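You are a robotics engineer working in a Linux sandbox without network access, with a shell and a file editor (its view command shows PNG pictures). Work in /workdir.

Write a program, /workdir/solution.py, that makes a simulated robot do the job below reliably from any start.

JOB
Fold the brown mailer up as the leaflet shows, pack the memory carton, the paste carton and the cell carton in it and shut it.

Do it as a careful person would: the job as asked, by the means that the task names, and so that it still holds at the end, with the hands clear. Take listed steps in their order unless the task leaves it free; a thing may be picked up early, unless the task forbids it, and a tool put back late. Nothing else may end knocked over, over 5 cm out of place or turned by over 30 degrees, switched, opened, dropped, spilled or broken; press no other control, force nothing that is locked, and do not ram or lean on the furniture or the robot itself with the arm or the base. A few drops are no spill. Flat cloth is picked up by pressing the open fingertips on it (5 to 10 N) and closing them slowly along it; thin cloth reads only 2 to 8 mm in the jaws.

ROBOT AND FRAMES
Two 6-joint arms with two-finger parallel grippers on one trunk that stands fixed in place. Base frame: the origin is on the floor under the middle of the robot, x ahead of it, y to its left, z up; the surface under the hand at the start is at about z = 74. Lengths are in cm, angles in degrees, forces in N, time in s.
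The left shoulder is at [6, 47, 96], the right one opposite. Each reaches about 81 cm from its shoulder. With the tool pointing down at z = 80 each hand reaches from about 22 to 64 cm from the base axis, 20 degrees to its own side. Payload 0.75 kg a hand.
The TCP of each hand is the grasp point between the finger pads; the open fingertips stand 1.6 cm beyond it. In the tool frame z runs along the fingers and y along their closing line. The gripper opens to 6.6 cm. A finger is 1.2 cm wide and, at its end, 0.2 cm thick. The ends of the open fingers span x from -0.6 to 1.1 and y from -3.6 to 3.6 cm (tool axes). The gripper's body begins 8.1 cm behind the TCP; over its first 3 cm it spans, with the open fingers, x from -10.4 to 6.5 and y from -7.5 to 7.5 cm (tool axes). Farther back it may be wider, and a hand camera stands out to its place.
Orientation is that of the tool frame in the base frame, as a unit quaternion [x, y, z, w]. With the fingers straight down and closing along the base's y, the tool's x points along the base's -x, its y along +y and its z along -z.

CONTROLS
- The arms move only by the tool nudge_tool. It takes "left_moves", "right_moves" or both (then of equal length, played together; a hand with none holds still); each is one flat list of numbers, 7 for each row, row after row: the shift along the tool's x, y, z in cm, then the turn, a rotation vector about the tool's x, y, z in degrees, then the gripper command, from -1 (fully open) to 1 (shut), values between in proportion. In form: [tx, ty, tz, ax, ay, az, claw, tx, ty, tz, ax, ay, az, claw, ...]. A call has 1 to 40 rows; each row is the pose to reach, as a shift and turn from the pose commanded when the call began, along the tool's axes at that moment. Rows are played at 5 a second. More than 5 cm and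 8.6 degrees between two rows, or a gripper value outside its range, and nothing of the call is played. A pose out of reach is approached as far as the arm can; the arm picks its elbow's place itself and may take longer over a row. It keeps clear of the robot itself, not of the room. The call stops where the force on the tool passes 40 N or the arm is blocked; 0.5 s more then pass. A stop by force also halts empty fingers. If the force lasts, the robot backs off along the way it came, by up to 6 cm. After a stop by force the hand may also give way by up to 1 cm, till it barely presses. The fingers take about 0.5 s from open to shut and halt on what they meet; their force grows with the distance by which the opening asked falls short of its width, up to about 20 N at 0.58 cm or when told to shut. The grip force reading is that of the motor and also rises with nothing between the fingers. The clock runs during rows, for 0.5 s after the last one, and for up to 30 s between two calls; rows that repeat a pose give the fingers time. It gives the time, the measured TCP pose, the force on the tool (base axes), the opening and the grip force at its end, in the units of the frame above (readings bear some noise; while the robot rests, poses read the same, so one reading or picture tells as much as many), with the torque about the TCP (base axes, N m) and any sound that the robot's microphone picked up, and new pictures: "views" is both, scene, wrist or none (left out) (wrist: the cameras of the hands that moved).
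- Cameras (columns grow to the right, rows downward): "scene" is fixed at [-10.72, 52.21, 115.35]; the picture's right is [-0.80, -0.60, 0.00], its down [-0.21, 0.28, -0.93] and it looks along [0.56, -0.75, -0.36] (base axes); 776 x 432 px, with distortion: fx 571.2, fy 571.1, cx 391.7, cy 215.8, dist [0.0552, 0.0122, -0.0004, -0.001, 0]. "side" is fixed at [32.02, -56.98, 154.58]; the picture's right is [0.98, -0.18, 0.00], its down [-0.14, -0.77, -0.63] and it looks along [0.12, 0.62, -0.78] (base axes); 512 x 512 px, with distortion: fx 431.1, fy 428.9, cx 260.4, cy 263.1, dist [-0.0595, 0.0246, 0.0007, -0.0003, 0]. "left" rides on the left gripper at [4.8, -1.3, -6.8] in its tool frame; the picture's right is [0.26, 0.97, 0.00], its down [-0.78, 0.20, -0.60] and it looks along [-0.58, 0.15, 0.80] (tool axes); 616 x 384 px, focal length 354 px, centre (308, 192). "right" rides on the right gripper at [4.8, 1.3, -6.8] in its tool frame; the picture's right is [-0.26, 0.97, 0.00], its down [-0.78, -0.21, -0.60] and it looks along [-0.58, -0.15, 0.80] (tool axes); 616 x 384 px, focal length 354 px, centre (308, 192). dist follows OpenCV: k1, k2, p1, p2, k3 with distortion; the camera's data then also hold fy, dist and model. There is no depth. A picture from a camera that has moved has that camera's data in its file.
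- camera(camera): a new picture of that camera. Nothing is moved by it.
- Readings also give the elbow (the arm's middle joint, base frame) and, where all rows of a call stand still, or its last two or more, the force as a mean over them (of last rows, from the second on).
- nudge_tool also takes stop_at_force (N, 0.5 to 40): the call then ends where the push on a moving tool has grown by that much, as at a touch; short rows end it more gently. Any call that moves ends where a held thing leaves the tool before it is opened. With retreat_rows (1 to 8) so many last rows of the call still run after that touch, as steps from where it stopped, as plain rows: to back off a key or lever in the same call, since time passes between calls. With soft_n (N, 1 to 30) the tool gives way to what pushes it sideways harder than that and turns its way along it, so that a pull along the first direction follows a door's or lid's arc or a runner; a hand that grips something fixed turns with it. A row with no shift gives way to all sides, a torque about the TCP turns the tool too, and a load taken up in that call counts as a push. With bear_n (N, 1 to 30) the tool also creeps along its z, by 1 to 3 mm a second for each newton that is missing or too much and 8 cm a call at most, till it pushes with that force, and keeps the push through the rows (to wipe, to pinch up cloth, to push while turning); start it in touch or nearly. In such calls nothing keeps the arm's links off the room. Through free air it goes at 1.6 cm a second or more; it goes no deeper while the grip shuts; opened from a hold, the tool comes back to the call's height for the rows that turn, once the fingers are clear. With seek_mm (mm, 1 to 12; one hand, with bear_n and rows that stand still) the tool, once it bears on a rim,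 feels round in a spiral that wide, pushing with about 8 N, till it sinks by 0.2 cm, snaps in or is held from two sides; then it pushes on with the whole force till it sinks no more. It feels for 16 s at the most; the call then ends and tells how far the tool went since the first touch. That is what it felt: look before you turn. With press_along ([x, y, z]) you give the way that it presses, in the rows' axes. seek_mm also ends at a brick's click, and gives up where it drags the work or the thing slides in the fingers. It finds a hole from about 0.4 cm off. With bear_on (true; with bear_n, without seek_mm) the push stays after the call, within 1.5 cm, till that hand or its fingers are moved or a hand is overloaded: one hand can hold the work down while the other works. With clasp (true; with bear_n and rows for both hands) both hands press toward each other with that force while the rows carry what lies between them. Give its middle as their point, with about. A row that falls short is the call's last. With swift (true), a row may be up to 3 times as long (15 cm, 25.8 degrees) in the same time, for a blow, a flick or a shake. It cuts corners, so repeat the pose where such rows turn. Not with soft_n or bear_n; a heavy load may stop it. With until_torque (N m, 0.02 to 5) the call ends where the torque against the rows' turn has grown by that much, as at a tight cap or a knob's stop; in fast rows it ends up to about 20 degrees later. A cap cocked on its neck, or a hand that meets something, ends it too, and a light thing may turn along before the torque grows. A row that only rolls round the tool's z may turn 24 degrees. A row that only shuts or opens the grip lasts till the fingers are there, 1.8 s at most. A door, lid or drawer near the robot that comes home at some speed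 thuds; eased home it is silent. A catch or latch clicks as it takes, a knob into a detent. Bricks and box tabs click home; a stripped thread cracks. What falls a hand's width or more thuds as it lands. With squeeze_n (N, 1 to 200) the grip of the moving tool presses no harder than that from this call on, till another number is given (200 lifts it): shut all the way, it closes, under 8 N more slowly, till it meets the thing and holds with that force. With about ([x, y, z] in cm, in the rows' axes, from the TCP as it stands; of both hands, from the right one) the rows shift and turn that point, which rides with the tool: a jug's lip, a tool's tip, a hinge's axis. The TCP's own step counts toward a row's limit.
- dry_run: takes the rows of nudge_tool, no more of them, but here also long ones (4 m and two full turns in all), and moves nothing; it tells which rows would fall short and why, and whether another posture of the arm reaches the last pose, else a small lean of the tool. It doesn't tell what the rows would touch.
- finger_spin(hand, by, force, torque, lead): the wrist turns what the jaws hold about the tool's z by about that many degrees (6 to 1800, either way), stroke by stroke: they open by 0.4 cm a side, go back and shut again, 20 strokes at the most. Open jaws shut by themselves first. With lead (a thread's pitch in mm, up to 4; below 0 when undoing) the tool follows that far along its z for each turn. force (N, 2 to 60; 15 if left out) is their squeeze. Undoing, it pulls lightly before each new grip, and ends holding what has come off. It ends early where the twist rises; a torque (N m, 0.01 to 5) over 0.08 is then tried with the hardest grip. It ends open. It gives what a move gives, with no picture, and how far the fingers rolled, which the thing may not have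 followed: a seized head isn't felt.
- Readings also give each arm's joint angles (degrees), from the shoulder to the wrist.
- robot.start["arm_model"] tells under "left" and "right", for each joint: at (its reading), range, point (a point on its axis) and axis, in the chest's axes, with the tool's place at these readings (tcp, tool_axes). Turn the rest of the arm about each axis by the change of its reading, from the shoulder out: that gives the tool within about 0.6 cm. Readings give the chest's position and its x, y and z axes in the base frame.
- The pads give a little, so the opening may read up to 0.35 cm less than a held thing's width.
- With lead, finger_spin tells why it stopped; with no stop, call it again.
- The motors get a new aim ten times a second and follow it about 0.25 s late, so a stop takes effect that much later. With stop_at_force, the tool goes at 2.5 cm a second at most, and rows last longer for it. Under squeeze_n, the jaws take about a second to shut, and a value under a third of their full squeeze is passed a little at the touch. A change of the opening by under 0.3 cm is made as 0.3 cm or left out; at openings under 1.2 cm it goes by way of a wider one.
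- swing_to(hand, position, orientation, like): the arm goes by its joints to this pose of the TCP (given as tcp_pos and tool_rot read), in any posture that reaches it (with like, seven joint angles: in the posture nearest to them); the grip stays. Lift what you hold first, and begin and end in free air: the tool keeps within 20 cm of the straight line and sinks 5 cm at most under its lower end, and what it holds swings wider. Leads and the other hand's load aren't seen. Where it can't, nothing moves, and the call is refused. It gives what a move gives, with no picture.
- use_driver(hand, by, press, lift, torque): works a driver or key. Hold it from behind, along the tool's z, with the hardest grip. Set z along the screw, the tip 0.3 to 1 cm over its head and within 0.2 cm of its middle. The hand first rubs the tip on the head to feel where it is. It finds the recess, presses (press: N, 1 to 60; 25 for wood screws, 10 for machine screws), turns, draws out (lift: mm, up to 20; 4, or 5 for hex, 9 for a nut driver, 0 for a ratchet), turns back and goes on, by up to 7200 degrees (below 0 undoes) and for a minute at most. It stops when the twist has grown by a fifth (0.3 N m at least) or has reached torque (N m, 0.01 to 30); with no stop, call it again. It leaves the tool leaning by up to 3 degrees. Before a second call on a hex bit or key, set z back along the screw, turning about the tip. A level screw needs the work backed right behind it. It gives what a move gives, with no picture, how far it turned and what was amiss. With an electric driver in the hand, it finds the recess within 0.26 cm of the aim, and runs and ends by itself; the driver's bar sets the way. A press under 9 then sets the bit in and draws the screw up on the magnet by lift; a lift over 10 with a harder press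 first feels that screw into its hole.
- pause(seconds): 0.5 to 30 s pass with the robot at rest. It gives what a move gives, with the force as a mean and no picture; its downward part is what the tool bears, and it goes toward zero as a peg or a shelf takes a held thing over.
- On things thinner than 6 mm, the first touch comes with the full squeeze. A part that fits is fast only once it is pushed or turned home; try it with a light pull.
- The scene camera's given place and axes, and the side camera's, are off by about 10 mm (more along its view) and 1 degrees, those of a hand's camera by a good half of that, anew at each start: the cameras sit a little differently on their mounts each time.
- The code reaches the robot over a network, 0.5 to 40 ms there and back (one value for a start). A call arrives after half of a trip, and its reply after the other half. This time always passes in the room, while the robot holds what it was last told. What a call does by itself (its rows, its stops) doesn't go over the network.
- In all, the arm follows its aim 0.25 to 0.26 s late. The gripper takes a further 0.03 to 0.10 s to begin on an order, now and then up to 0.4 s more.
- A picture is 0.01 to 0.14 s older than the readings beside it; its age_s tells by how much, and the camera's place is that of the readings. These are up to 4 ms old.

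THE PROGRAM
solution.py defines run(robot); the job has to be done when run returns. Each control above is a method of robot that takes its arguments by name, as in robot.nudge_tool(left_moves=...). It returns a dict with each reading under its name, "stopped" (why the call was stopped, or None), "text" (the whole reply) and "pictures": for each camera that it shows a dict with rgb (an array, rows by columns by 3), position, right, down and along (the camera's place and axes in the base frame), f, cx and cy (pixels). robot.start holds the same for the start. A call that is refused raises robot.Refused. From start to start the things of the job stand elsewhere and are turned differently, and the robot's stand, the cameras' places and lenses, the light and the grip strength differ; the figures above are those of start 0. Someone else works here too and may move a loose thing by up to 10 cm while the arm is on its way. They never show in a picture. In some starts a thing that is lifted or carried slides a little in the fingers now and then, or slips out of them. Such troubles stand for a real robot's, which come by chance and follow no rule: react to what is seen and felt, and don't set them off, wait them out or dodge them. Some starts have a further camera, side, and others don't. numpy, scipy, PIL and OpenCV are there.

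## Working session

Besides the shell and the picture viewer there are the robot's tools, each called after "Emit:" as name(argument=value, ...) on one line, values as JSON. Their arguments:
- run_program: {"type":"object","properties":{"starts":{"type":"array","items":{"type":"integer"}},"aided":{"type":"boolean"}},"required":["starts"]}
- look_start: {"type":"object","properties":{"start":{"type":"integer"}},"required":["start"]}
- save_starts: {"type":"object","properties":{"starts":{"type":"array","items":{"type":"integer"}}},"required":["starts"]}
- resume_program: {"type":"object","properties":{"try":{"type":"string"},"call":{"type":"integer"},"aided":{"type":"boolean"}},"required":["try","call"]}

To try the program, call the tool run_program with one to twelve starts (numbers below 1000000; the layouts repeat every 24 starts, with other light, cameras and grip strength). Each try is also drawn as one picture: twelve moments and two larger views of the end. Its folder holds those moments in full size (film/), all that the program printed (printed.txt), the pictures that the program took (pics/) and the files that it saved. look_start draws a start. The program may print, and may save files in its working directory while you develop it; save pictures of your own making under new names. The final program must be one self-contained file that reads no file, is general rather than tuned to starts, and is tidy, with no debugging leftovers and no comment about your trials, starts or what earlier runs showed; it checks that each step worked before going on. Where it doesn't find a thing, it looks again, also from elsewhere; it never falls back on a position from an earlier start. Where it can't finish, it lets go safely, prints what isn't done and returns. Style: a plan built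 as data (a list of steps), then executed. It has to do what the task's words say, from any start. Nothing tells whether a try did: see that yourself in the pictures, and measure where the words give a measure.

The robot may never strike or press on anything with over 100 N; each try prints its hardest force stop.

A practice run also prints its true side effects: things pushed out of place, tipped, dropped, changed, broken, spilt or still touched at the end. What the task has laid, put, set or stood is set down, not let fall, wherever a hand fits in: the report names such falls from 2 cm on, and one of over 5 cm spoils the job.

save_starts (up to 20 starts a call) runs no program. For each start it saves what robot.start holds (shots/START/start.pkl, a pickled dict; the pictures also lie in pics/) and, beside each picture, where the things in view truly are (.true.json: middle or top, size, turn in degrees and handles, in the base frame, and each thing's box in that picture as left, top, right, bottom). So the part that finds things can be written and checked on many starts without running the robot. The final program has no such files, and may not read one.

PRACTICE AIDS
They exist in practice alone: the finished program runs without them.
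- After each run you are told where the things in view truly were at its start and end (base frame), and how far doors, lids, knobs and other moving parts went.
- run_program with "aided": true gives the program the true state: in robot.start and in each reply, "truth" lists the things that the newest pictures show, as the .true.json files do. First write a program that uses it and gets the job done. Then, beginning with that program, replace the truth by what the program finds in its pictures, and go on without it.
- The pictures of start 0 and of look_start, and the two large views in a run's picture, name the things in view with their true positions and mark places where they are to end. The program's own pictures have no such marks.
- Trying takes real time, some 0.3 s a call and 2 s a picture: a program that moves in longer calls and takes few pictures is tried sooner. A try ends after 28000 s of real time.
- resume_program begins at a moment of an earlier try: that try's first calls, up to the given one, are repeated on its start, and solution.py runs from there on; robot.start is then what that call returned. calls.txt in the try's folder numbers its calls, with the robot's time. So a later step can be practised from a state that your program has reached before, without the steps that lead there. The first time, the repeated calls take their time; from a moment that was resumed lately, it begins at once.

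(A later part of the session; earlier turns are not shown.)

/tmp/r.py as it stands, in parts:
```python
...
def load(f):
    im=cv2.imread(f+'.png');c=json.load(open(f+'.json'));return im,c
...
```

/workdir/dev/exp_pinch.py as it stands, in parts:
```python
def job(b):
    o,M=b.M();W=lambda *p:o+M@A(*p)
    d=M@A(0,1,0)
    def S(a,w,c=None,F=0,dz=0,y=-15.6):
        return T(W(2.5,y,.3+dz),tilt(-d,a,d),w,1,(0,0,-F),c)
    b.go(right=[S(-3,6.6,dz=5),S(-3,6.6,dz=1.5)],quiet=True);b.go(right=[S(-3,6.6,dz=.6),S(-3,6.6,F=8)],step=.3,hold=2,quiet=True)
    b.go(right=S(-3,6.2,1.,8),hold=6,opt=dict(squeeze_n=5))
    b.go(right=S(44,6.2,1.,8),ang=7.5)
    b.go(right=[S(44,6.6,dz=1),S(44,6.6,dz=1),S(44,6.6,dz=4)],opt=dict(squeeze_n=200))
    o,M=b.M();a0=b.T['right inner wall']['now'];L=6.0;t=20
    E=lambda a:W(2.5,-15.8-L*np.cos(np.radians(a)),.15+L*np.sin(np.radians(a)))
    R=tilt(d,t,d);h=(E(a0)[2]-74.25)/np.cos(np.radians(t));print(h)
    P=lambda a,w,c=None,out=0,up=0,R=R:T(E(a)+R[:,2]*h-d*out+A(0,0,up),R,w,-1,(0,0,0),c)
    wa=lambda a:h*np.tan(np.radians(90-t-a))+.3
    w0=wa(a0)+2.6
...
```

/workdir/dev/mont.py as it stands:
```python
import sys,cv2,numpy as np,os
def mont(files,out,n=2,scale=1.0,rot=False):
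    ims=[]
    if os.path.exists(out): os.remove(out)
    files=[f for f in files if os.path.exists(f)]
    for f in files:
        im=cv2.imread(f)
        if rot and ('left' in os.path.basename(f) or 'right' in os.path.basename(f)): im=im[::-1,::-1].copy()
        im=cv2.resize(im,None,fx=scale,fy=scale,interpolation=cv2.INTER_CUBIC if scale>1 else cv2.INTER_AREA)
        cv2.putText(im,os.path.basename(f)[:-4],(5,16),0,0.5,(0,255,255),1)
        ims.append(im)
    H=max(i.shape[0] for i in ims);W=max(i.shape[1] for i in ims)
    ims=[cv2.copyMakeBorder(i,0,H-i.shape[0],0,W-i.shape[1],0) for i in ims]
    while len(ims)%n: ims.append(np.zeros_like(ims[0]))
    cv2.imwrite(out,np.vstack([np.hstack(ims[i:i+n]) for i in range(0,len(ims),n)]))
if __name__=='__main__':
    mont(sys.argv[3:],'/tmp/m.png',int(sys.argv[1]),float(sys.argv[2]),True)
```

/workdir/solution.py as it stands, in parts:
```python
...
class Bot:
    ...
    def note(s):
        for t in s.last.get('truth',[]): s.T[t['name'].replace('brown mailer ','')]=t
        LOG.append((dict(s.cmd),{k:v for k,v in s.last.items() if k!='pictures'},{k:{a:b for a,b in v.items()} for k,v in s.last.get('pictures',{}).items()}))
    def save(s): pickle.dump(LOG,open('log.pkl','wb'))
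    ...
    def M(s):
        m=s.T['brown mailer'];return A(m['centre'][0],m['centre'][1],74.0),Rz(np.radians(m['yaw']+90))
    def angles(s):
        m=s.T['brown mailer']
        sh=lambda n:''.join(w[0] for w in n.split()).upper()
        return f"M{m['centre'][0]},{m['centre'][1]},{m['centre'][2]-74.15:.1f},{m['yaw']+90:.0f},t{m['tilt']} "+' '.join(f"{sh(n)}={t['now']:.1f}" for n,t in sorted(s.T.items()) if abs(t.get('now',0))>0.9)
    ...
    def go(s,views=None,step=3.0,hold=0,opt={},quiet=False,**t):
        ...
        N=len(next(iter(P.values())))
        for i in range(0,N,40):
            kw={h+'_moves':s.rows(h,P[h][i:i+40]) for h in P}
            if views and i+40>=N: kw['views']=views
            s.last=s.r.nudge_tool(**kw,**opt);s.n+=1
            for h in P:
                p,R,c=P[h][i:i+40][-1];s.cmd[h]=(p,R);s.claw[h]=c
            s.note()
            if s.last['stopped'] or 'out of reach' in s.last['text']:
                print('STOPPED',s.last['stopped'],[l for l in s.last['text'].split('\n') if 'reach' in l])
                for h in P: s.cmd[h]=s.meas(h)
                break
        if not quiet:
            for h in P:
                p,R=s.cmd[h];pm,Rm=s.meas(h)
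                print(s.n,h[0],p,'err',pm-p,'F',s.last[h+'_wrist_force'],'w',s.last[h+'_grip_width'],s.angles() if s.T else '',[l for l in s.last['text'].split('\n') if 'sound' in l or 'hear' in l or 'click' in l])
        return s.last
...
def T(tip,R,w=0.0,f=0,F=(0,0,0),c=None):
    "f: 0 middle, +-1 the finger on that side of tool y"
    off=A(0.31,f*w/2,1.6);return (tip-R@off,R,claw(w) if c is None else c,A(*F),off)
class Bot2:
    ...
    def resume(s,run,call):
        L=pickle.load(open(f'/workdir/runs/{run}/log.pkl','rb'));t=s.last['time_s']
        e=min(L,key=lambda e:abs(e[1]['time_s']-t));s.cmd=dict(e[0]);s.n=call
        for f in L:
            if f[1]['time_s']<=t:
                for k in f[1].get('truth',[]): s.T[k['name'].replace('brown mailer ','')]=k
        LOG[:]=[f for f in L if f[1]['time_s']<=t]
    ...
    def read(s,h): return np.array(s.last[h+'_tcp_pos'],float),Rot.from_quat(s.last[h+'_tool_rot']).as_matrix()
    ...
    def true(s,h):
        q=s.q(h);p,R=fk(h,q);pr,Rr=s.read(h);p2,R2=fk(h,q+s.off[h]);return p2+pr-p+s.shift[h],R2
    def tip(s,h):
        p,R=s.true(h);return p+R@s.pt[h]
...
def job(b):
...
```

```bash
cd /workdir; python3 - <<'E'
import pickle,json
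L=pickle.load(open('runs/023_start20/log.pkl','rb'))
r=L[-1][1]
for t in r['truth']:
    print({k:v for k,v in t.items() if k not in('box',)})
print(r['text'][:1500])
print(list(r.keys()))
E
cat runs/022_start20/calls.txt | cut -c1-100 | tail -8; ls runs/023_start20 runs/023_start20/pics runs/023_start20/film
```

```text
{'name': 'brown mailer', 'centre': [37.5, -10.3, 74.1], 'size': [17.6, 10.3, 0.3], 'yaw': -86.0, 'tilt': 0, 'foot_top_z': [74.0, 74.3]}
{'name': 'memory carton', 'centre': [42.7, 19.2, 74.8], 'size': [8.2, 4.2, 1.6], 'yaw': -171.0, 'tilt': 0, 'foot_top_z': [74.0, 75.6]}
{'name': 'brown mailer inside', 'top': [37.9, -10.2, 74.3], 'size': [13.2, 7.6], 'yaw': -86.0}
{'name': 'paste carton', 'centre': [67.5, 13.2, 74.9], 'size': [9.0, 2.6, 1.8], 'yaw': 131.0, 'tilt': 0, 'foot_top_z': [74.0, 75.8]}
{'name': 'cell carton', 'centre': [61.8, 1.9, 74.8], 'size': [5.2, 3.6, 1.6], 'yaw': 92.0, 'tilt': 0, 'foot_top_z': [74.0, 75.6]}
{'name': 'brown mailer left outer wall', 'centre': [36.7, 1.7, 74.2], 'moves': 'turns', 'axis': [1.0, 0.06, 0.0], 'pivot': [36.9, -1.5, 74.1], 'now': 0.2, 'shut_open': [90.0, 0.0]}
{'name': 'brown mailer left front ear', 'centre': [28.6, -0.1, 74.2], 'handles': [[28.9, 1.6, 74.2]], 'moves': 'turns', 'axis': [1.0, 0.06, 0.0], 'pivot': [28.6, -2.3, 74.2], 'now': 1.2, 'shut_open': [90.0, 0.0]}
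{'name': 'brown mailer front wall', 'centre': [29.2, -10.8, 74.2], 'moves': 'turns', 'axis': [-0.06, 1.0, 0.0], 'pivot': [32.3, -10.6, 74.1], 'now': 0.2, 'shut_open': [90.0, 0.0]}
{'name': 'brown mailer left wall top', 'centre': [36.5, 5.2, 74.2], 'moves': 'turns', 'axis': [1.0, 0.06, 0.0], 'pivot': [36.5, 4.8, 74.2], 'now': 1.0, 'shut_open': [90.0, 0.0]}
{'name': 'brown mailer left back ear', 'centre': [44.9, 1.0, 74.2], 'handles': [[44.4, 2.7, 74.2]], 'moves': 'turns', 'axis': [1.0, 0.06, 0.0], 'pivot': [45.3, -1.2, 74.2], 'now': 0.9, 'shut_open': [90.0, 0.0]}
{'name': 'brown mailer back wall', 'centre': [45.8, -9.7, 74.2], 'moves': 'turns', 'axis': [0.06, -1.0, 0.0], 'pivot': [42.6, -9.9, 74.2], 'now': 0.0, 'shut_open': [90.0, 0.0]}
{'name': 'brown mailer right outer wall', 'centre': [38.3, -22.2, 74.2], 'moves': 'turns', 'axis': [-1.0, -0.06, 0.0], 'pivot': [38.0, -19.1, 74.1], 'now': 0.3, 'shut_open': [90.0, 0.0]}
{'name': 'brown mailer left inner wall', 'centre': [36.3, 8.6, 74.3], 'handles': [[36.1, 10.9, 74.4]], 'moves': 'turns', 'axis': [1.0, 0.06, 0.0], 'pivot': [36.5, 5.5, 74.2], 'now': 1.1, 'shut_open': [90.0, 0.0]}
{'name': 'brown mailer right inner wall', 'centre': [38.6, -28.2, 76.4], 'handles': [[38.7, -29.8, 78.1]], 'moves': 'turns', 'axis': [-1.0, -0.06, 0.0], 'pivot': [38.5, -26.0, 74.2], 'now': 44.6, 'shut_open': [90.0, 0.0]}
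{'name': 'brown mailer right back ear', 'centre': [46.3, -20.5, 74.2], 'handles': [[46.0, -22.2, 74.2]], 'moves': 'turns', 'axis': [-1.0, -0.06, 0.0], 'pivot': [46.4, -18.2, 74.2], 'now': 0.1, 'shut_open': [90.0, 0.0]}
{'name': 'brown mailer right wall top', 'centre': [38.5, -25.7, 74.2], 'moves': 'turns', 'axis': [-1.0, -0.06, 0.0], 'pivot': [38.5, -25.4, 74.2], 'now': 0.9, 'shut_open': [90.0, 0.0]}
time_s: 61.0
left_tcp_pos: [33.2, -6.16, 75.83]
left_tool_rot: [-0.197, 0.931, -0.29, 0.101]
left_wrist_force: [1.0, 0.0, 15.7]
left_wrist_torque: [-0.31, 0.0, 0.01]
left_grip_width: 0.0
left_gripper_force: 16.7
left_joint angles: [63.9, 46.7, 0.0, 85.6, -13.8, 12.5, 100.4]
left_elbow: [17.4, 23.69, 112.3]
right_tcp_pos: [39.77, -18.79, 86.27]
right_tool_rot: [-0.198, 0.895, 0.396, -0.062]
right_wrist_force: [10.7, 3.0, -4.9]
right_wrist_torque: [-0.03, 0.13, 0.24]
right_grip_width: 0.0
right_gripper_force: 15.5
right_joint angles: [20.4, 27.9, 0.0, 103.6, 54.8, 63.9, -37.1]
right_elbow: [24.11, -40.3, 119.7]
right joints allow a turn about the tool's z of: [210.0, -130.0]
chest position: [0.0, 0.01, 96.0]
chest axes: [[1.0, 0.0, 0.0002], [0.0, 1.0, 0.0], [-0.0002, 0.0, 1.0]]
['stopped', 'text', 'time_s', 'left_tcp_pos', 'left_tool_rot', 'left_wrist_force', 'left_wrist_torque', 'left_grip_width', 'left_gripper_force', 'left_joint angles', 'left_elbow', 'right_tcp_pos', 'right_tool_rot', 'right_wrist_force', 'right_wrist_torque', 'right_grip_width', 'right_gripper_force', 'right_joint angles', 'right_elbow', "right joints allow a turn about the tool's z of", 'chest position', 'chest axes', 'truth']
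16 32.2 s nudge_tool
17 32.9 s nudge_tool
18 34.0 s nudge_tool
19 34.1 s camera
20 35.4 s nudge_tool
21 36.5 s nudge_tool
22 38.0 s nudge_tool
23 39.5 s nudge_tool
runs/023_start20:
calls.txt
film
film.png
log.pkl
pics
printed.txt
solution.py

runs/023_start20/film:
00_0s.png
01_7s.png
02_13s.png
03_19s.png
04_26s.png
05_32s.png
06_38s.png
07_45s.png
08_50s.png
09_57s.png
10_60s.png
11_61s.png

runs/023_start20/pics:
044_scene.json
044_scene.png
045_side.json
045_side.png
```

```bash
mkdir -p /workdir/src && cd /workdir && cat > src/core.py <<'E'
"""Folds the brown mailer, packs the three cartons in it and shuts it."""
from dataclasses import dataclass, field, replace

import cv2
import numpy as np
from scipy.ndimage import map_coordinates
from scipy.optimize import least_squares
from scipy.spatial.transform import Rotation

# ---------------------------------------------------------------- geometry

TABLE = 74.0
SIDES = {"left": 1, "right": -1}
OTHER = {"left": "right", "right": "left"}


class Failed(Exception):
    """A step did not come out as it should."""


class Stopped(Failed):
    """The robot ended a move early."""


def vec(*values):
    return np.array(values, float)


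def unit(v):
    return np.asarray(v, float) / np.linalg.norm(v)


def sin(degrees):
    return np.sin(np.radians(degrees))


def cos(degrees):
    return np.cos(np.radians(degrees))


def wrap(degrees):
    return (degrees + 180) % 360 - 180


def rot_x(a):
    c, s = cos(a), sin(a)
    return np.array([[1, 0, 0], [0, c, -s], [0, s, c]])


def rot_y(a):
    c, s = cos(a), sin(a)
    return np.array([[c, 0, s], [0, 1, 0], [-s, 0, c]])


def rot_z(a):
    c, s = cos(a), sin(a)
    return np.array([[c, -s, 0], [s, c, 0], [0, 0, 1]])


def rot(vector):
    return Rotation.from_rotvec(vector, degrees=True).as_matrix()


def turn_between(a, b):
    """Rotation vector in degrees, in the axes of a, that leads from a to b."""
    return Rotation.from_matrix(a.T @ b).as_rotvec(degrees=True)


def heading(azimuth):
    return vec(cos(azimuth), sin(azimuth), 0)


def aim(azimuth, tilt, camera):
    """Tool axes: down with the hand camera toward the azimuth `camera`, then
    tilted so that the fingertips lead toward `azimuth`."""
    x = heading(camera)
    down = np.column_stack([x, np.cross([0, 0, -1], x), [0, 0, -1]])
    return rot(heading(azimuth - 90) * tilt) @ down


# ---------------------------------------------------------------- the arms

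UPPER_ARM = vec(5.955, 0, 30)
FOREARM = 30.0
WRIST_TO_TCP = 19.97
OPEN = 6.6
JOINT_LOW = vec(-170, -100, 16, -172, 6, -172)
JOINT_HIGH = vec(170, 68, 174, 172, 123, 172)
JOINT_STIFFNESS = vec(43, 265, 227, 10, 37, 10.4)
LAG_FORWARD = vec(0.12, 0.45, 0.35, 0.0, 0.25, 0.3)
LAG_BACKWARD = vec(0.05, -0.8, -0.5, -0.4, -0.25, -0.2)


def shoulder(side):
    return vec(6, 47 * SIDES[side], 96)


def forward(side, q, jacobian=False):
    """TCP position and tool axes for six joint angles."""
    g, root = -SIDES[side], shoulder(side)
    waist = rot_z(g * q[0])
    upper = waist @ rot_y(q[1])
    lower = upper @ rot_y(q[2])
    rolled = lower @ rot_z(g * q[3])
    hand = rolled @ rot_y(q[4])
    elbow = root + upper @ UPPER_ARM
    wrist = elbow + lower[:, 2] * FOREARM
    tcp = wrist + hand[:, 2] * WRIST_TO_TCP
    if not jacobian:
        return tcp, hand @ rot_z(g * q[5])
    axes = np.array([g * waist[:, 2], waist[:, 1], upper[:, 1],
                     g * lower[:, 2], rolled[:, 1], g * hand[:, 2]])
    return axes, np.array([root, root, elbow, wrist, wrist, wrist])


def inverse(side, tcp, axes):
    """Joint angles, elbow up, for a tool pose; None beyond the arm's length."""
    g, length = -SIDES[side], np.linalg.norm(UPPER_ARM)
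    wrist = tcp - axes[:, 2] * WRIST_TO_TCP - shoulder(side)
    bend = (wrist @ wrist - length ** 2 - FOREARM ** 2) / (2 * FOREARM * length)
    if abs(bend) > 1:
        return None
    bend = np.degrees(np.arccos(bend))
    crank = np.degrees(np.arctan2(UPPER_ARM[0], UPPER_ARM[2]))
    waist = np.degrees(np.arctan2(wrist[1], wrist[0]))
    lift = np.degrees(np.arctan2(np.hypot(*wrist[:2]), wrist[2])
                      - np.arctan2(FOREARM * sin(bend), length + FOREARM * cos(bend))) - crank
    w = (rot_z(waist) @ rot_y(lift + bend + crank)).T @ axes
    hand = np.degrees([g * np.arctan2(w[1, 2], w[0, 2]), np.arccos(np.clip(w[2, 2], -1, 1)),
                       g * np.arctan2(w[2, 1], -w[2, 0])])
    return np.r_[g * waist, lift, bend + crank, hand]


@dataclass
class Hand:
    """Where a hand is to be. `tip` is the point between the fingertips, or,
    with `finger` = +-1, the inner edge of the fingertip on that side of the
    tool's y. `push` is the force to put on what the tip touches."""
    tip: np.ndarray
    axes: np.ndarray
    width: float = 0.0
    finger: int = 0
    push: np.ndarray = field(default_factory=lambda: np.zeros(3))
    shut: bool = False

    @property
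    def lever(self):
        return self.axes @ vec(0.31, self.finger * self.width / 2, 1.6)

    @property
    def tcp(self):
        return self.tip - self.lever

    @property
    def claw(self):
        return 1.0 if self.shut else float(np.clip(1 - 2 * self.width / OPEN, -1, 1))

    def by_finger(self, finger):
        other = replace(self, finger=finger)
        return replace(other, tip=self.tcp + other.lever)

    def moved(self, shift, **changes):
        return replace(self, tip=self.tip + shift, **changes)

    def raised(self, height, **changes):
        return self.moved(vec(0, 0, height), push=np.zeros(3), **changes)

    def backed(self, distance, **changes):
        return self.moved(-self.axes[:, 2] * distance, push=np.zeros(3), **changes)

    def toward(self, end, part):
        """The pose that lies this part of the way to `end`."""
        start = self.by_finger(end.finger)
        return replace(end, tip=start.tip + (end.tip - start.tip) * part,
                       axes=start.axes @ rot(turn_between(start.axes, end.axes) * part),
                       width=start.width + (end.width - start.width) * part,
                       push=start.push + (end.push - start.push) * part)


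class Arm:
    """One arm: how its readings differ from the truth, and what it was last told."""

    def __init__(self, side, reading):
        self.side = side
        self.offset = np.zeros(6)
        self.shift = np.zeros(3)
        self.mount = np.zeros(6)
        self.drift = np.zeros(6)
        self.take(reading)
        self.restart()

    def take(self, reading):
        self.read = (vec(*reading[self.side + "_tcp_pos"]),
                     Rotation.from_quat(reading[self.side + "_tool_rot"]).as_matrix())
        self.width = reading[self.side + "_grip_width"]
        self.force = vec(*reading[self.side + "_wrist_force"])

    def restart(self):
        """After a stop the robot's command is the pose that it measures."""
        self.command = self.read
        self.goal = self.now()

    def true_pose(self, read):
        tcp, axes = forward(self.side, inverse(self.side, *read) + self.offset)
        return tcp + self.shift, axes

    def now(self, finger=0):
        tcp, axes = self.true_pose(self.read)
        hand = Hand(tcp, axes, self.width, finger)
        return hand.moved(hand.lever)

    def joints(self, hand):
        """True joint angles for a pose, or None where the arm can't take it."""
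        q = inverse(self.side, hand.tcp - self.shift, hand.axes)
        if q is None or (q - self.offset < JOINT_LOW).any() or (q - self.offset > JOINT_HIGH).any():
            return None
        return q

    def give(self, q, hand):
        """How far the soft joints must be led on to exert the hand's push."""
        axes, points = forward(self.side, q, jacobian=True)
        torque = (np.cross(hand.tip - points, hand.push) * axes).sum(1) / 100
        return np.degrees(torque / JOINT_STIFFNESS)

    def commands(self, hands):
        """Poses to ask for so that the arm truly passes through these."""
        last = inverse(self.side, self.goal.tcp - self.shift, self.goal.axes)
        last = last + self.give(last, self.goal)
        poses, drift = [], self.drift
        for hand in hands:
            q = self.joints(hand)
            if q is None:
                raise Failed(f"the {self.side} arm can't reach {hand.tip.round(1)}")
            q = q + self.give(q, hand)
            drift = np.clip(drift + wrap(q - last) / 0.1, -1, 1)
            lag = (LAG_FORWARD + LAG_BACKWARD + drift * (LAG_FORWARD - LAG_BACKWARD)) / 2
            poses.append(forward(self.side, q - self.offset + lag))
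            last = q
        self.drift = drift
        return poses


class Body:
    """Both arms, moved by true fingertip poses in the base frame."""

    def __init__(self, robot):
        self.robot = robot
        self.reply = robot.start
        self.arms = {side: Arm(side, robot.start) for side in SIDES}
        self.clicks = 0

    def __getitem__(self, side):
        return self.arms[side]

    def note(self, reply):
        self.reply = reply
        for arm in self.arms.values():
            arm.take(reply)
        self.clicks += "click" in reply["text"]

    def move(self, step=3.0, turn=7.0, dwell=0, squeeze=None, **ways):
        """Leads each hand named through its list of poses, in step with the other."""
        ways = {side: way if isinstance(way, list) else [way] for side, way in ways.items()}
        rows = {side: [self[side].goal] for side in ways}
        for k in range(max(map(len, ways.values()))):
            legs = {side: (rows[side][-1], way[min(k, len(way) - 1)]) for side, way in ways.items()}
            count = max(max(np.linalg.norm(b.tip - a.by_finger(b.finger).tip) / step,
                            np.linalg.norm(turn_between(a.axes, b.axes)) / turn,
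                            np.linalg.norm(b.push - a.push) / 5, 1) for a, b in legs.values())
            count = int(np.ceil(count - 1e-6))
            for side, (a, b) in legs.items():
                rows[side] += [a.toward(b, (i + 1) / count) for i in range(count)]
        self.play({side: way[1:] + way[-1:] * dwell for side, way in rows.items()}, squeeze)

    def play(self, rows, squeeze=None):
        """Sends rows of hand poses, split where the robot would find them too long."""
        poses = {side: [self[side].command] + self[side].commands(way) for side, way in rows.items()}
        plan = []
        for k in range(len(next(iter(rows.values())))):
            legs = {side: (*p[k], p[k + 1][0] - p[k][0], turn_between(p[k][1], p[k + 1][1]))
                    for side, p in poses.items()}
            count = 1 + int(max(max(np.linalg.norm(shift) / 4.9, np.linalg.norm(turn) / 8.5)
                                for _, _, shift, turn in legs.values()))
            for part in np.arange(1, count + 1) / count:
                plan.append({side: (tcp + shift * part, axes @ rot(turn * part), rows[side][k])
                             for side, (tcp, axes, shift, turn) in legs.items()})
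        for first in range(0, len(plan), 40):
            self.send(plan[first:first + 40], squeeze)

    def send(self, plan, squeeze):
        call = {} if squeeze is None else {"squeeze_n": squeeze}
        for side in plan[0]:
            origin, frame = self[side].command
            call[side + "_moves"] = [
                float(value) for tcp, axes, hand in (row[side] for row in plan)
                for value in (*frame.T @ (tcp - origin), *turn_between(frame, axes), hand.claw)]
        self.note(self.robot.nudge_tool(**call))
        text = self.reply["text"]
        why = self.reply["stopped"] or next(
            (words for words in ("out of reach", "meet the robot") if words in text), None)
        for side, (tcp, axes, hand) in plan[-1].items():
            if why:
                self[side].restart()
            else:
                self[side].command, self[side].goal = (tcp, axes), hand
        if why:
            raise Stopped(str(why))

    def swing(self, **goals):
        """Goes through free air: the tips on straight lines, the wrists by their joints."""
        ends = {}
        for side, goal in goals.items():
            arm = self[side]
            start, q = arm.goal.by_finger(goal.finger), arm.joints(goal)
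            if q is None:
                raise Failed(f"the {side} arm can't reach {goal.tip.round(1)}")
            ends[side] = (start, inverse(side, start.tcp - arm.shift, start.axes), q)
        count = 1 + int(max(max(np.abs(b - a).max() / 7, np.linalg.norm(goals[side].tip - start.tip) / 4)
                            for side, (start, a, b) in ends.items()))
        rows = {side: [] for side in goals}
        for side, (start, a, b) in ends.items():
            for part in np.arange(1, count + 1) / count:
                tcp, axes = forward(side, a + (b - a) * part)
                hand = replace(goals[side], tip=tcp + self[side].shift, axes=axes)
                hand = hand.moved(hand.lever)
                line = start.toward(goals[side], part).tip
                rows[side].append(hand.raised(max(line[2] - hand.tip[2], 0)))
        self.play(rows)
E
cat > dev/h.py <<'E'

# ---- dev harness
import pickle,sys,os
np.set_printoptions(precision=1,suppress=True,linewidth=200)
OFF20=dict(right=[-0.06,0.44,-0.73,-0.64,3.42,1.66],left=[-0.46,-0.27,0.13,2.31,1.77,3.69])
SHIFT20=dict(right=vec(.58,.27,0),left=vec(.99,.28,0))
LOG=[]
class DevBody(Body):
    def __init__(s,robot,cal20=True):
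        s.T={};s.n=0
        Body.__init__(s,robot)
        if cal20:
            for h,a in s.arms.items(): a.offset=vec(*OFF20[h]);a.shift=SHIFT20[h];a.restart()
        s.note(robot.start);s.mark()
    def note(s,r):
        Body.note(s,r);s.truth(r)
    def truth(s,r):
        for t in r.get('truth',[]): s.T[t['name'].replace('brown mailer ','')]=t
    def mark(s):
        LOG.append(dict(n=s.n,t=s.reply['time_s'],T=dict(s.T),r={k:v for k,v in s.reply.items() if k not in('pictures','truth')},
            arms={h:dict(command=a.command,goal=dict(a.goal.__dict__),drift=a.drift) for h,a in s.arms.items()}))
    def send(s,plan,sq):
        s.n+=1
        try: Body.send(s,plan,sq)
        finally: s.mark()
    def resume(s,run):
        L=pickle.load(open(f'/workdir/runs/{run}/log.pkl','rb'));t=s.reply['time_s']
        e=min(L[::-1],key=lambda e:abs(e['t']-t));T=dict(s.T);s.T=dict(e['T']);s.T.update(T);s.n=e['n']
        for h,a in s.arms.items(): d=e['arms'][h];a.command=d['command'];a.goal=Hand(**d['goal']);a.drift=d['drift']
        LOG[:]=[f for f in L if f['n']<=e['n']]
    def cam(s,c):
        r=s.robot.camera(camera=c);s.n+=1;s.truth(r);s.reply['time_s']=r.get('time_s',s.reply['time_s']);s.mark();return r
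    def wait(s,t):
        s.note(s.robot.pause(seconds=t));s.n+=1;s.mark()
    def pose(s):
        m=s.T['brown mailer'];return vec(*m['centre'][:2],74.),m['yaw']+90
    def say(s,label='',*hs):
        m=s.T['brown mailer'];o,th=s.pose();M=rot_z(th)
        sh=lambda n:''.join(w[0] for w in n.split()).upper().replace('LW','Lw') if 0 else ''.join(w[0] for w in n.split()).upper()
        out=f"#{s.n} {label} M{m['centre'][0]},{m['centre'][1]},{m['centre'][2]-74.15:.1f},{th:.0f},t{m['tilt']} "+' '.join(f"{sh(n)}={t['now']:.0f}" for n,t in sorted(s.T.items()) if abs(t.get('now',0))>1.9)
        for h in hs:
            a=s[h];out+=f" |{h[0]} {M.T@(a.goal.tip-o)} e{M.T@(a.now(a.goal.finger).tip-a.goal.tip)} w{a.width:.1f}"
        print(out,*[l for l in s.reply['text'].split('\n') if 'sound' in l or 'hear' in l or 'click' in l])
class Fr:
    "mailer frame, mirrored for side -1"
    def __init__(f,o,th,s=1): f.o=o;f.M=rot_z(th)@np.diag([1,s,1]);f.s=s
    def __call__(f,p,axes,width=0.,finger=0,push=(0,0,0),shut=False):
        return Hand(f.o+f.M@vec(*p),f.M@axes@np.diag([1,f.s,1]),width,finger*f.s,f.M@vec(*push),shut)
def run(robot):
    b=DevBody(robot)
    try: job(b)
    except Failed as e: print('FAILED',e);b.say('fail','left','right')
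    finally: pickle.dump(LOG,open('log.pkl','wb'))
E
cat > dev/fake2.py <<'E'
import sys,pickle,json,glob,os,numpy as np
from scipy.spatial.transform import Rotation as Rot
G={};exec(open('/workdir/solution.py').read(),G)
class Fake:
    class Refused(Exception): pass
    def __init__(s,n,run=None,call=None):
        s.start=pickle.load(open(f'/workdir/shots/{n}/start.pkl','rb'));T={}
        for f in glob.glob(f'/workdir/shots/{n}/pics/*.true.json'):
            for t in json.load(open(f))['things']: T[t['name']]=t
        s.start['truth']=list(T.values())
        s.c={h:(np.array(s.start[h+'_tcp_pos']),Rot.from_quat(s.start[h+'_tool_rot']).as_matrix()) for h in('left','right')}
        if run:
            L=pickle.load(open(glob.glob(f'/workdir/runs/{run}*/log.pkl')[0],'rb'));e=[e for e in L if e['n']==call][-1]
            s.start.update(e['r']);s.start['truth']=list(e['T'].values());s.c={h:e['arms'][h]['command'] for h in s.c}
        s.d=dict(s.start);s.q={h:G['inverse'](h,*s.c[h]) for h in s.c}
    def nudge_tool(s,**k):
        for h in s.c:
            if h+'_moves' not in k: continue
            r=np.array(k[h+'_moves']).reshape(-1,7);p0,R0=s.c[h];assert len(r)<=40;w_=set()
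            for w in r:
                p=p0+R0@w[:3];R=R0@Rot.from_rotvec(w[3:6],degrees=True).as_matrix();q=G['inverse'](h,p,R)
                if (abs(q[4])<8 or np.abs(q-s.q[h]).max()>30) and 'q' not in w_: print('FAKE WARN',h,p,q);w_.add('q')
                s.q[h]=q
            s.c[h]=(p,R);s.d[h+'_tcp_pos']=list(p);s.d[h+'_tool_rot']=list(Rot.from_matrix(R).as_quat());s.d[h+'_grip_width']=max(3.3*(1-w[6]),5.9 if 'squeeze_n' in k else 0)
        return dict(s.d,text='',stopped=None)
    def camera(s,**k): return dict(s.d)
    def pause(s,**k): return dict(s.d)
os.chdir('/tmp');a=sys.argv
G['run'](Fake(int(a[1]),*((a[2],int(a[3])) if len(a)>2 else ())))
E
cat > dev/x.sh <<'E'
#!/bin/bash
# x.sh job.py : builds a dev solution.py
cd /workdir; cat src/core.py dev/h.py dev/ops.py "$1" > solution.py
E
chmod +x dev/x.sh; touch dev/ops.py
python3 dev/mont.py 2 1.0 runs/023_start20/pics/044_scene.png runs/023_start20/pics/045_side.png
```

```text
(no output)
```

View /tmp/m.png

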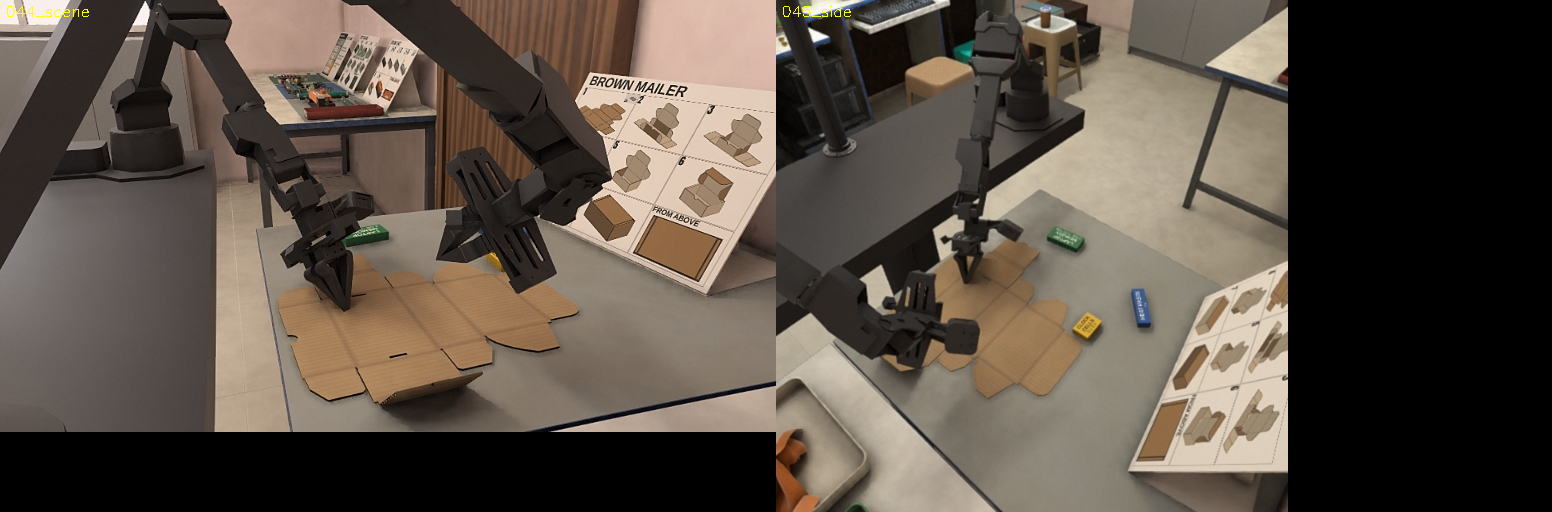

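```bash
cd /workdir
cat > dev/ops.py <<'E'

def sub(F,p,ang=0,m=1):
    "local frame at p, turned by ang, x mirrored if m<0"
    G=Fr(F.o,0);G.o=F.o+F.M@vec(*p);G.M=F.M@rot_z(ang)@np.diag([m,1,1]);G.s=F.s*m;return G
def here(b,s=1): return Fr(*b.pose(),s)
def scoop(b,h,G,L,top=44,approach=True,m=.6):
    "G: origin at hinge, +Y outward"
    y=min(L+m-6.6,-.1)
    S=lambda a,w,z=0,F=0,shut=False:G((0,y,.3+z),aim(90,a,180),w,-1,(0,0,-F),shut)
    if approach: b.swing(**{h:S(-3,6.6,6)})
    b.move(**{h:S(-3,6.6,1.5)});b.move(step=.3,dwell=2,**{h:[S(-3,6.6,.6),S(-3,6.6,F=8)]})
    b.move(dwell=6,squeeze=5,**{h:S(-3,L-y,F=8,shut=True)});w0=b[h].width
    try: b.move(turn=7.5,**{h:S(top,L-y,F=8,shut=True)})
    except Stopped as e: print(e)
    b.say(f'scoop w0={w0}',h)
    g=b[h].goal.by_finger(-G.s);g=replace(g,width=6.6,shut=False)
    b.move(squeeze=200,**{h:[g.raised(1),g.raised(1),g.raised(4)]});b.say('rest')
def pinch(b,h,G,L,a0,t=20):
    E=lambda a:vec(0,L*cos(a),.15+L*sin(a));R=aim(-90,t,180);d=(E(a0)[2]-.25)/cos(t);d=min(d,2.)
    P=lambda a,w,shut=False,out=0,up=0:G(E(a)+R[:,2]*d+vec(0,out,up),R,w,1,shut=shut)
    wa=lambda a:d*np.tan(np.radians(max(90-t-a,0)))+.3;w0=min(wa(a0)+2.6,6.6)
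    b.move(dwell=1,**{h:P(a0,w0,out=2.2,up=3)});b.move(step=.7,**{h:[P(a0,w0,out=1.5,up=.6),P(a0,w0,out=1.3)]})
    b.move(dwell=4,squeeze=12,**{h:P(a0,wa(a0),True)});b.say('pinch',h)
    b.move(step=.8,**{h:[P(a,wa(a),True) for a in (20,25,30,35,40,50,60,70) if a>a0]})
    g=G((0,0,.15+L-d),aim(0,0,180),.3,shut=True);b.move(squeeze=200,dwell=1,**{h:g});b.say('up',h);return d
def hold(b,h,G,p,R,F=9):
    b.move(**{h:G((p[0],p[1],2.),R)});b.move(step=.4,dwell=1,**{h:[G((p[0],p[1],.8),R),G((p[0],p[1],.35),R,push=(0,0,-F))]})
def unhold(b,h,up=3): b.move(**{h:[b[h].goal.raised(.7),b[h].goal.raised(up)]})
E
cat > /tmp/j.py <<'E'
def job(b):
    G=sub(here(b,-1),(2.5,15.82,0));scoop(b,'right',G,6.0)
    G=sub(here(b,-1),(2.5,15.82,0));d=pinch(b,'right',G,6.0,b.T['right inner wall']['now'])
    G=sub(Fr(vec(35,-12,74),-10,-1),(2.5,15.82,0))
    b.move(step=1.5,turn=4,right=G((0,0,6.45-d),aim(0,0,180),.3,shut=True));b.say('carried')
    g=G((0,(6-d)*cos(65),.15+(6-d)*sin(65)),aim(-90,25,180),.3,shut=True);b.move(right=g)
    b.move(dwell=2,right=replace(g,width=4,shut=False));b.move(right=g.raised(7,width=4,shut=False));b.say('rel')
    # flatten the inner wall again
    G=sub(here(b,-1),(0,15.82,0));R=aim(90,20,180)
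    b.move(right=[G((0,1,9),R),G((0,1.5,4),R)]);b.move(step=1,right=[G((0,4*cos(a)-.2,.4+4*sin(a)),R) for a in(45,30,15,0)]);b.say('flat');b.move(right=G((0,3,9),R));b.say('after')
    G=sub(here(b,-1),(21.39,3.5,0),-90,-1);scoop(b,'right',G,5.63,55)
    F=here(b,-1);FL=here(b,1);b.move(right=b['right'].goal.raised(5));b.cam('scene');b.cam('side')
    S=lambda r,Y,a,o,roll=0,w=6.6,t=55:F((5.15+r*cos(a)-o*sin(a),Y,.15+r*sin(a)+o*cos(a)),aim(-90,t,180)@rot_z(roll),w,1)
    b.swing(right=S(20.5,9,0,7),left=FL((-2,4,10),aim(-75,30,180)))
    hold(b,'left',FL,(-2,4),aim(-75,30,180))
    b.move(right=S(20.5,9,0,1.2));b.move(step=.7,right=[S(20.5,8.5,0,.15),S(20.5,5.5,0,.15)]);b.say('in','right')
    b.move(step=1.2,right=[S(20.3,5.3,4,.7),S(19.5,5.,10,.6),S(18,5,16,.3)]);b.say('lift','right')
    b.cam('scene')
    b.move(step=2,right=[S(17.3,5,a,0) for a in(25,35,45)]);b.say('45','right');b.cam('scene');b.cam('side')
E
dev/x.sh /tmp/j.py; python3 dev/fake2.py 20 | cut -c1-150
```

```text
#5 scoop w0=5.9 M34.5,-7.5,-0.1,-13,t0  |r [  2.5 -15.7   0.3] e[-0.5 -1.9  1.1] w0.0
#6 rest M34.5,-7.5,-0.1,-13,t0 
#9 pinch M34.5,-7.5,-0.1,-13,t0  |r [  2.5 -21.9   0.2] e[ 0.3 -2.6 -1.1] w5.9
#11 up M34.5,-7.5,-0.1,-13,t0  |r [  2.5 -15.8   6.3] e[ 0.1  0.1 -0.1] w5.9
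#12 carried M34.5,-7.5,-0.1,-13,t0 
#15 rel M34.5,-7.5,-0.1,-13,t0 
#17 flat M34.5,-7.5,-0.1,-13,t0 
#18 after M34.5,-7.5,-0.1,-13,t0 
FAILED the right arm can't reach [ 54.2 -15.6  75.8]
#19 fail M34.5,-7.5,-0.1,-13,t0  |l [-4.2 31.4 29.5] e[0. 0. 0.] w6.6 |r [21.  -3.5  6.3] e[-0.   0.  -0.2] w6.6
```

```bash
cd /workdir && python3 - <<'E'
s=open('dev/h.py').read()
s=s.replace("    def pose(s):","""    def assume(s,x,y,th):
        if type(s.robot).__name__=='Fake': s.T['brown mailer'].update(centre=[x,y,74.15],yaw=th-90)
    def pose(s):""")
open('dev/h.py','w').write(s)
s=open('/tmp/j.py').read()
s=s.replace("b.say('carried')","b.assume(35,-12,-10);b.say('carried')")
open('/tmp/j.py','w').write(s)
E
dev/x.sh /tmp/j.py; python3 dev/fake2.py 20 | grep -v '^#' | cut -c1-150
```

```text
FAILED the right arm can't reach [ 55.1 -19.1  74.3]
```

```bash
cd /workdir && cat > /tmp/q.py <<'E'
exec(open('/workdir/solution.py').read())
F=Fr(vec(35,-12,74),-10,-1)
for m in(1,-1):
    G=sub(F,(21.39,3.5,0),-90,m)
    for a in(0,20,45,55):
        h=G((0,-.4,.3),aim(90,a,180),6.6,-1);print(m,a,h.axes[:,0],inverse('right',h.tcp,h.axes))
for t in (45,55):
  for z in (0,8,16):
    h=F((20-z*.6,5,z),aim(-90,t,180),6.6,1);print(inverse('right',h.tcp,h.axes))
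E
python3 /tmp/q.py
```

```text
1 0 [-0.2 -1.   0. ] [ 27.8  66.8  35.7   0.   77.5 -52.2]
1 20 [-0.2 -1.   0. ] [ 32.8  51.3  67.5 -18.3  47.8 -36.4]
1 45 [-0.2 -1.   0. ] [ 39.9  46.   87.6 -69.8  35.2  15.8]
1 55 [-0.2 -1.   0. ] [ 42.7  47.1  92.  -90.   40.6  37. ]
-1 0 [0.2 1.  0. ] [ 27.3  65.2  38.8   0.   75.9 127.3]
-1 20 [0.2 1.  0. ] [ 32.3  50.5  69.1 -18.4  46.9 143.4]
-1 45 [0.2 1.  0. ] [  39.4   45.3   89.   -71.    34.6 -163.1]
-1 55 [0.2 1.  0. ] [  42.2   46.5   93.4  -91.3   40.3 -141.8]
[ 16.8  47.1  86.   64.7  44.3 -21. ]
[ 19.6  31.   98.5  62.2  44.  -15. ]
[ 23.   16.  105.4  55.8  45.8  -3.1]
[ 13.6  48.9  88.8  79.2  49.8 -36.2]
[ 16.2  32.3 102.5  78.3  48.6 -31.9]
[ 19.4  16.3 110.7  73.1  48.2 -21. ]
```

```bash
cd /workdir && sed -i 's/(21.39,3.5,0),-90,-1)/(21.39,3.5,0),-90,1)/' /tmp/j.py && dev/x.sh /tmp/j.py; python3 dev/fake2.py 20 | grep -v '^#' | cut -c1-150
```

```text
(no output)
```

Emit:
run_program(starts=[20], aided=true)

```text
start 20: the program ran to its end; ended at 36 s after 20 calls; force stops 0; side effects: none; picture: runs/024_start20/film.png
truly, at the start (base frame, cm): brown mailer middle [34.5, -7.5, 74.1], turned -103.0 degrees; memory carton middle [42.7, 19.2, 74.8], turned -171.0 degrees; brown mailer inside top [34.9, -7.6, 74.3], turned -103.0 degrees; paste carton middle [67.5, 13.2, 74.9], turned 131.0 degrees; cell carton middle [48.7, 9.3, 74.8], turned 88.0 degrees; brown mailer back wall middle [42.6, -9.3, 74.1], turned to -0.0 degrees (shut 90.0, open 0.0); brown mailer front wall middle [26.5, -5.7, 74.1], turned to 0.0 degrees (shut 90.0, open 0.0); brown mailer right outer wall middle [31.9, -19.3, 74.1], turned to -0.0 degrees (shut 90.0, open 0.0); brown mailer right back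 ear middle [40.1, -19.8, 74.1], turned to 0.0 degrees (shut 90.0, open 0.0); brown mailer right front ear middle [24.2, -16.3, 74.1], turned to -0.0 degrees (shut 90.0, open 0.0); brown mailer right wall top middle [31.2, -22.7, 74.1], turned to -0.0 degrees (shut 90.0, open 0.0); brown mailer left outer wall middle [37.1, 4.2, 74.1], turned to -0.0 degrees (shut 90.0, open 0.0); brown mailer left back ear middle [44.8, 1.2, 74.1], turned to 0.0 degrees (shut 90.0, open 0.0); brown mailer left front ear middle [28.9, 4.7, 74.1], turned to -0.0 degrees (shut 90.0, open 0.0); brown mailer lid middle [50.6, -11.1, 74.1], turned to -0.0 degrees (shut 90.0, open 0.0); brown mailer right inner wall middle [30.4, -26.0, 74.1], turned to -0.0 degrees (shut 90.0, open 0.0)
truly, at the end (base frame, cm): brown mailer middle [34.1, -11.5, 74.2], turned -98.0 degrees; memory carton middle [42.7, 19.2, 74.8], turned -171.0 degrees; brown mailer inside top [34.5, -11.6, 74.3], turned -98.0 degrees; paste carton middle [67.5, 13.2, 74.9], turned 131.0 degrees; cell carton middle [48.7, 9.3, 74.8], turned 88.0 degrees; brown mailer tuck flap middle [58.0, -15.1, 74.2], turned to 0.0 degrees (shut 90.0, open 0.0); brown mailer lid middle [50.4, -13.9, 74.2], turned to 0.0 degrees (shut 90.0, open 0.0); brown mailer right lid wing middle [48.9, -23.8, 74.2], turned to 0.0 degrees (shut 90.0, open 0.0); brown mailer left lid wing middle [51.8, -4.0, 74.2], turned to 0.2 degrees (shut 90.0, open 0.0); brown mailer back wall middle [42.3, -12.8, 74.2], turned to -0.1 degrees (shut 90.0, open 0.0); brown mailer right back ear middle [40.6, -23.4, 74.2], turned to 0.1 degrees (shut 90.0, open 0.0); brown mailer left back ear middle [43.7, -2.1, 74.2], turned to 0.2 degrees (shut 90.0, open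 0.0); brown mailer right outer wall middle [32.3, -23.4, 74.2], turned to -0.1 degrees (shut 90.0, open 0.0); brown mailer right wall top middle [31.8, -26.9, 74.2], turned to -1.3 degrees (shut 90.0, open 0.0); brown mailer left outer wall middle [35.8, 0.3, 74.2], turned to 0.5 degrees (shut 90.0, open 0.0); brown mailer right inner wall middle [31.4, -30.0, 75.3], turned to 23.6 degrees (shut 90.0, open 0.0)
truly, parts that move: brown mailer back wall turns from 90 (shut) to 0 (open) degrees: -0 at the start, -0.1 to 0.1 on the way, -0.1 at the end; brown mailer front wall turns from 90 (shut) to 0 (open) degrees: 0 at the start, 0 to 0.1 on the way, 0.1 at the end; brown mailer right outer wall turns from 90 (shut) to 0 (open) degrees: -0 at the start, -1.3 to 2.5 on the way, -0.1 at the end; brown mailer right back ear turns from 90 (shut) to 0 (open) degrees: 0 at the start, 0 to 0.1 on the way, 0.1 at the end; brown mailer right front ear turns from 90 (shut) to 0 (open) degrees: -0 at the start, -0 to -0 on the way, 0 at the end; brown mailer right wall top turns from 90 (shut) to 0 (open) degrees: -0 at the start, -4.9 to 12.3 on the way, -1.3 at the end; brown mailer left outer wall turns from 90 (shut) to 0 (open) degrees: -0 at the start, -0 to 0.5 on the way, 0.5 at the end; brown mailer left back ear turns from 90 (shut) to 0 (open) degrees: 0 at the start, 0 to 0.2 on the way, 0.2 at the end
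#5 scoop w0=5.75 M34.8,-7.5,0.0,-13,t0 RIW=44 |r [  2.2 -15.8   0.3] e[-0.2 -0.   0.1] w5.8
#6 rest M34.9,-7.4,0.0,-13,t0 RIW=16
#9 pinch M34.9,-7.1,0.0,-13,t0 RIW=18 |r [  2.6 -21.3   0.2] e[0.1 0.5 0.2] w2.4
#11 up M34.6,-7.0,0.0,-13,t0 RIW=75 RWT=12 |r [  2.9 -16.1   4.4] e[-0.   0.2  0.3] w0.2
#12 carried M34.3,-11.6,0.0,-8,t0 RIW=76 ROW=2 RWT=10
#15 rel M34.2,-11.4,0.0,-8,t0 RIW=38
#17 flat M34.1,-11.4,0.0,-8,t0 RIW=8 RWT=-5
#18 after M34.1,-11.5,0.0,-8,t0 RIW=24
FAILED the right arm can't reach [ 54.4 -17.9  74.3]
#20 fail M34.1,-11.5,0.0,-8,t0 RIW=24 |l [-1.6 35.7 29.5] e[0. 0. 0.] w6.6 |r [21.  -3.5  1.8] e[0.1 0.4 0.7] w6.6
```

```bash
cd /workdir && cat > /tmp/j.py <<'E'
def job(b):
    b.resume('024_start20');d=1.85
    G=sub(Fr(vec(35,-13.5,74),-21,-1),(2.5,15.82,0))
    b.move(step=1.5,turn=4,right=G((0,0,6.45-d),aim(0,0,180),.3,shut=True));b.assume(35,-13.5,-21);b.say('carried')
    g=G((0,(6-d)*cos(65),.15+(6-d)*sin(65)),aim(-90,25,180),.3,shut=True);b.move(right=g)
    b.move(dwell=2,right=replace(g,width=4,shut=False));b.move(right=g.raised(10,width=4,shut=False));b.say('rel')
    G=sub(here(b,1),(-2.5,15.82,0));scoop(b,'left',G,6.0,55);b.move(left=b['left'].goal.raised(8).moved(vec(-3,10,0)))
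    G=sub(here(b,-1),(21.39,3.5,0),-90,1);scoop(b,'right',G,5.63,50)
    F=here(b,-1);FL=here(b,1);b.move(right=b['right'].goal.raised(5))
    S=lambda r,Y,a,o,roll=0,w=6.6,t=55:F((5.15+r*cos(a)-o*sin(a),Y,.15+r*sin(a)+o*cos(a)),aim(-90,t,180)@rot_z(roll),w,1)
    b.swing(right=S(20.3,9,0,7),left=FL((-2,4,10),aim(-75,30,180)))
    hold(b,'left',FL,(-2,4),aim(-75,30,180))
    b.move(right=S(20.3,9,0,1.2));b.move(step=.7,right=[S(20.3,8.5,0,.15),S(20.3,5.5,0,.15)]);b.say('in','right')
    b.move(step=1.2,right=[S(20.2,5.3,4,.7),S(19.5,5.,10,.6),S(18,5,16,.3)]);b.say('lift','right')
    b.cam('scene')
    b.move(step=2,right=[S(17.3,5,a,0) for a in(25,35,45)]);b.say('45','right');b.cam('scene');b.cam('side')
E
dev/x.sh /tmp/j.py; python3 dev/fake2.py 20 024 11 | grep -v '^#' | cut -c1-150
```

```text
FAKE WARN right [ 30.5 -32.8  78.9] [ 18.9   8.5 148.2  69.2  17.2 -26.6]
FAILED the left arm can't reach [38.3  2.1 74.3]
```

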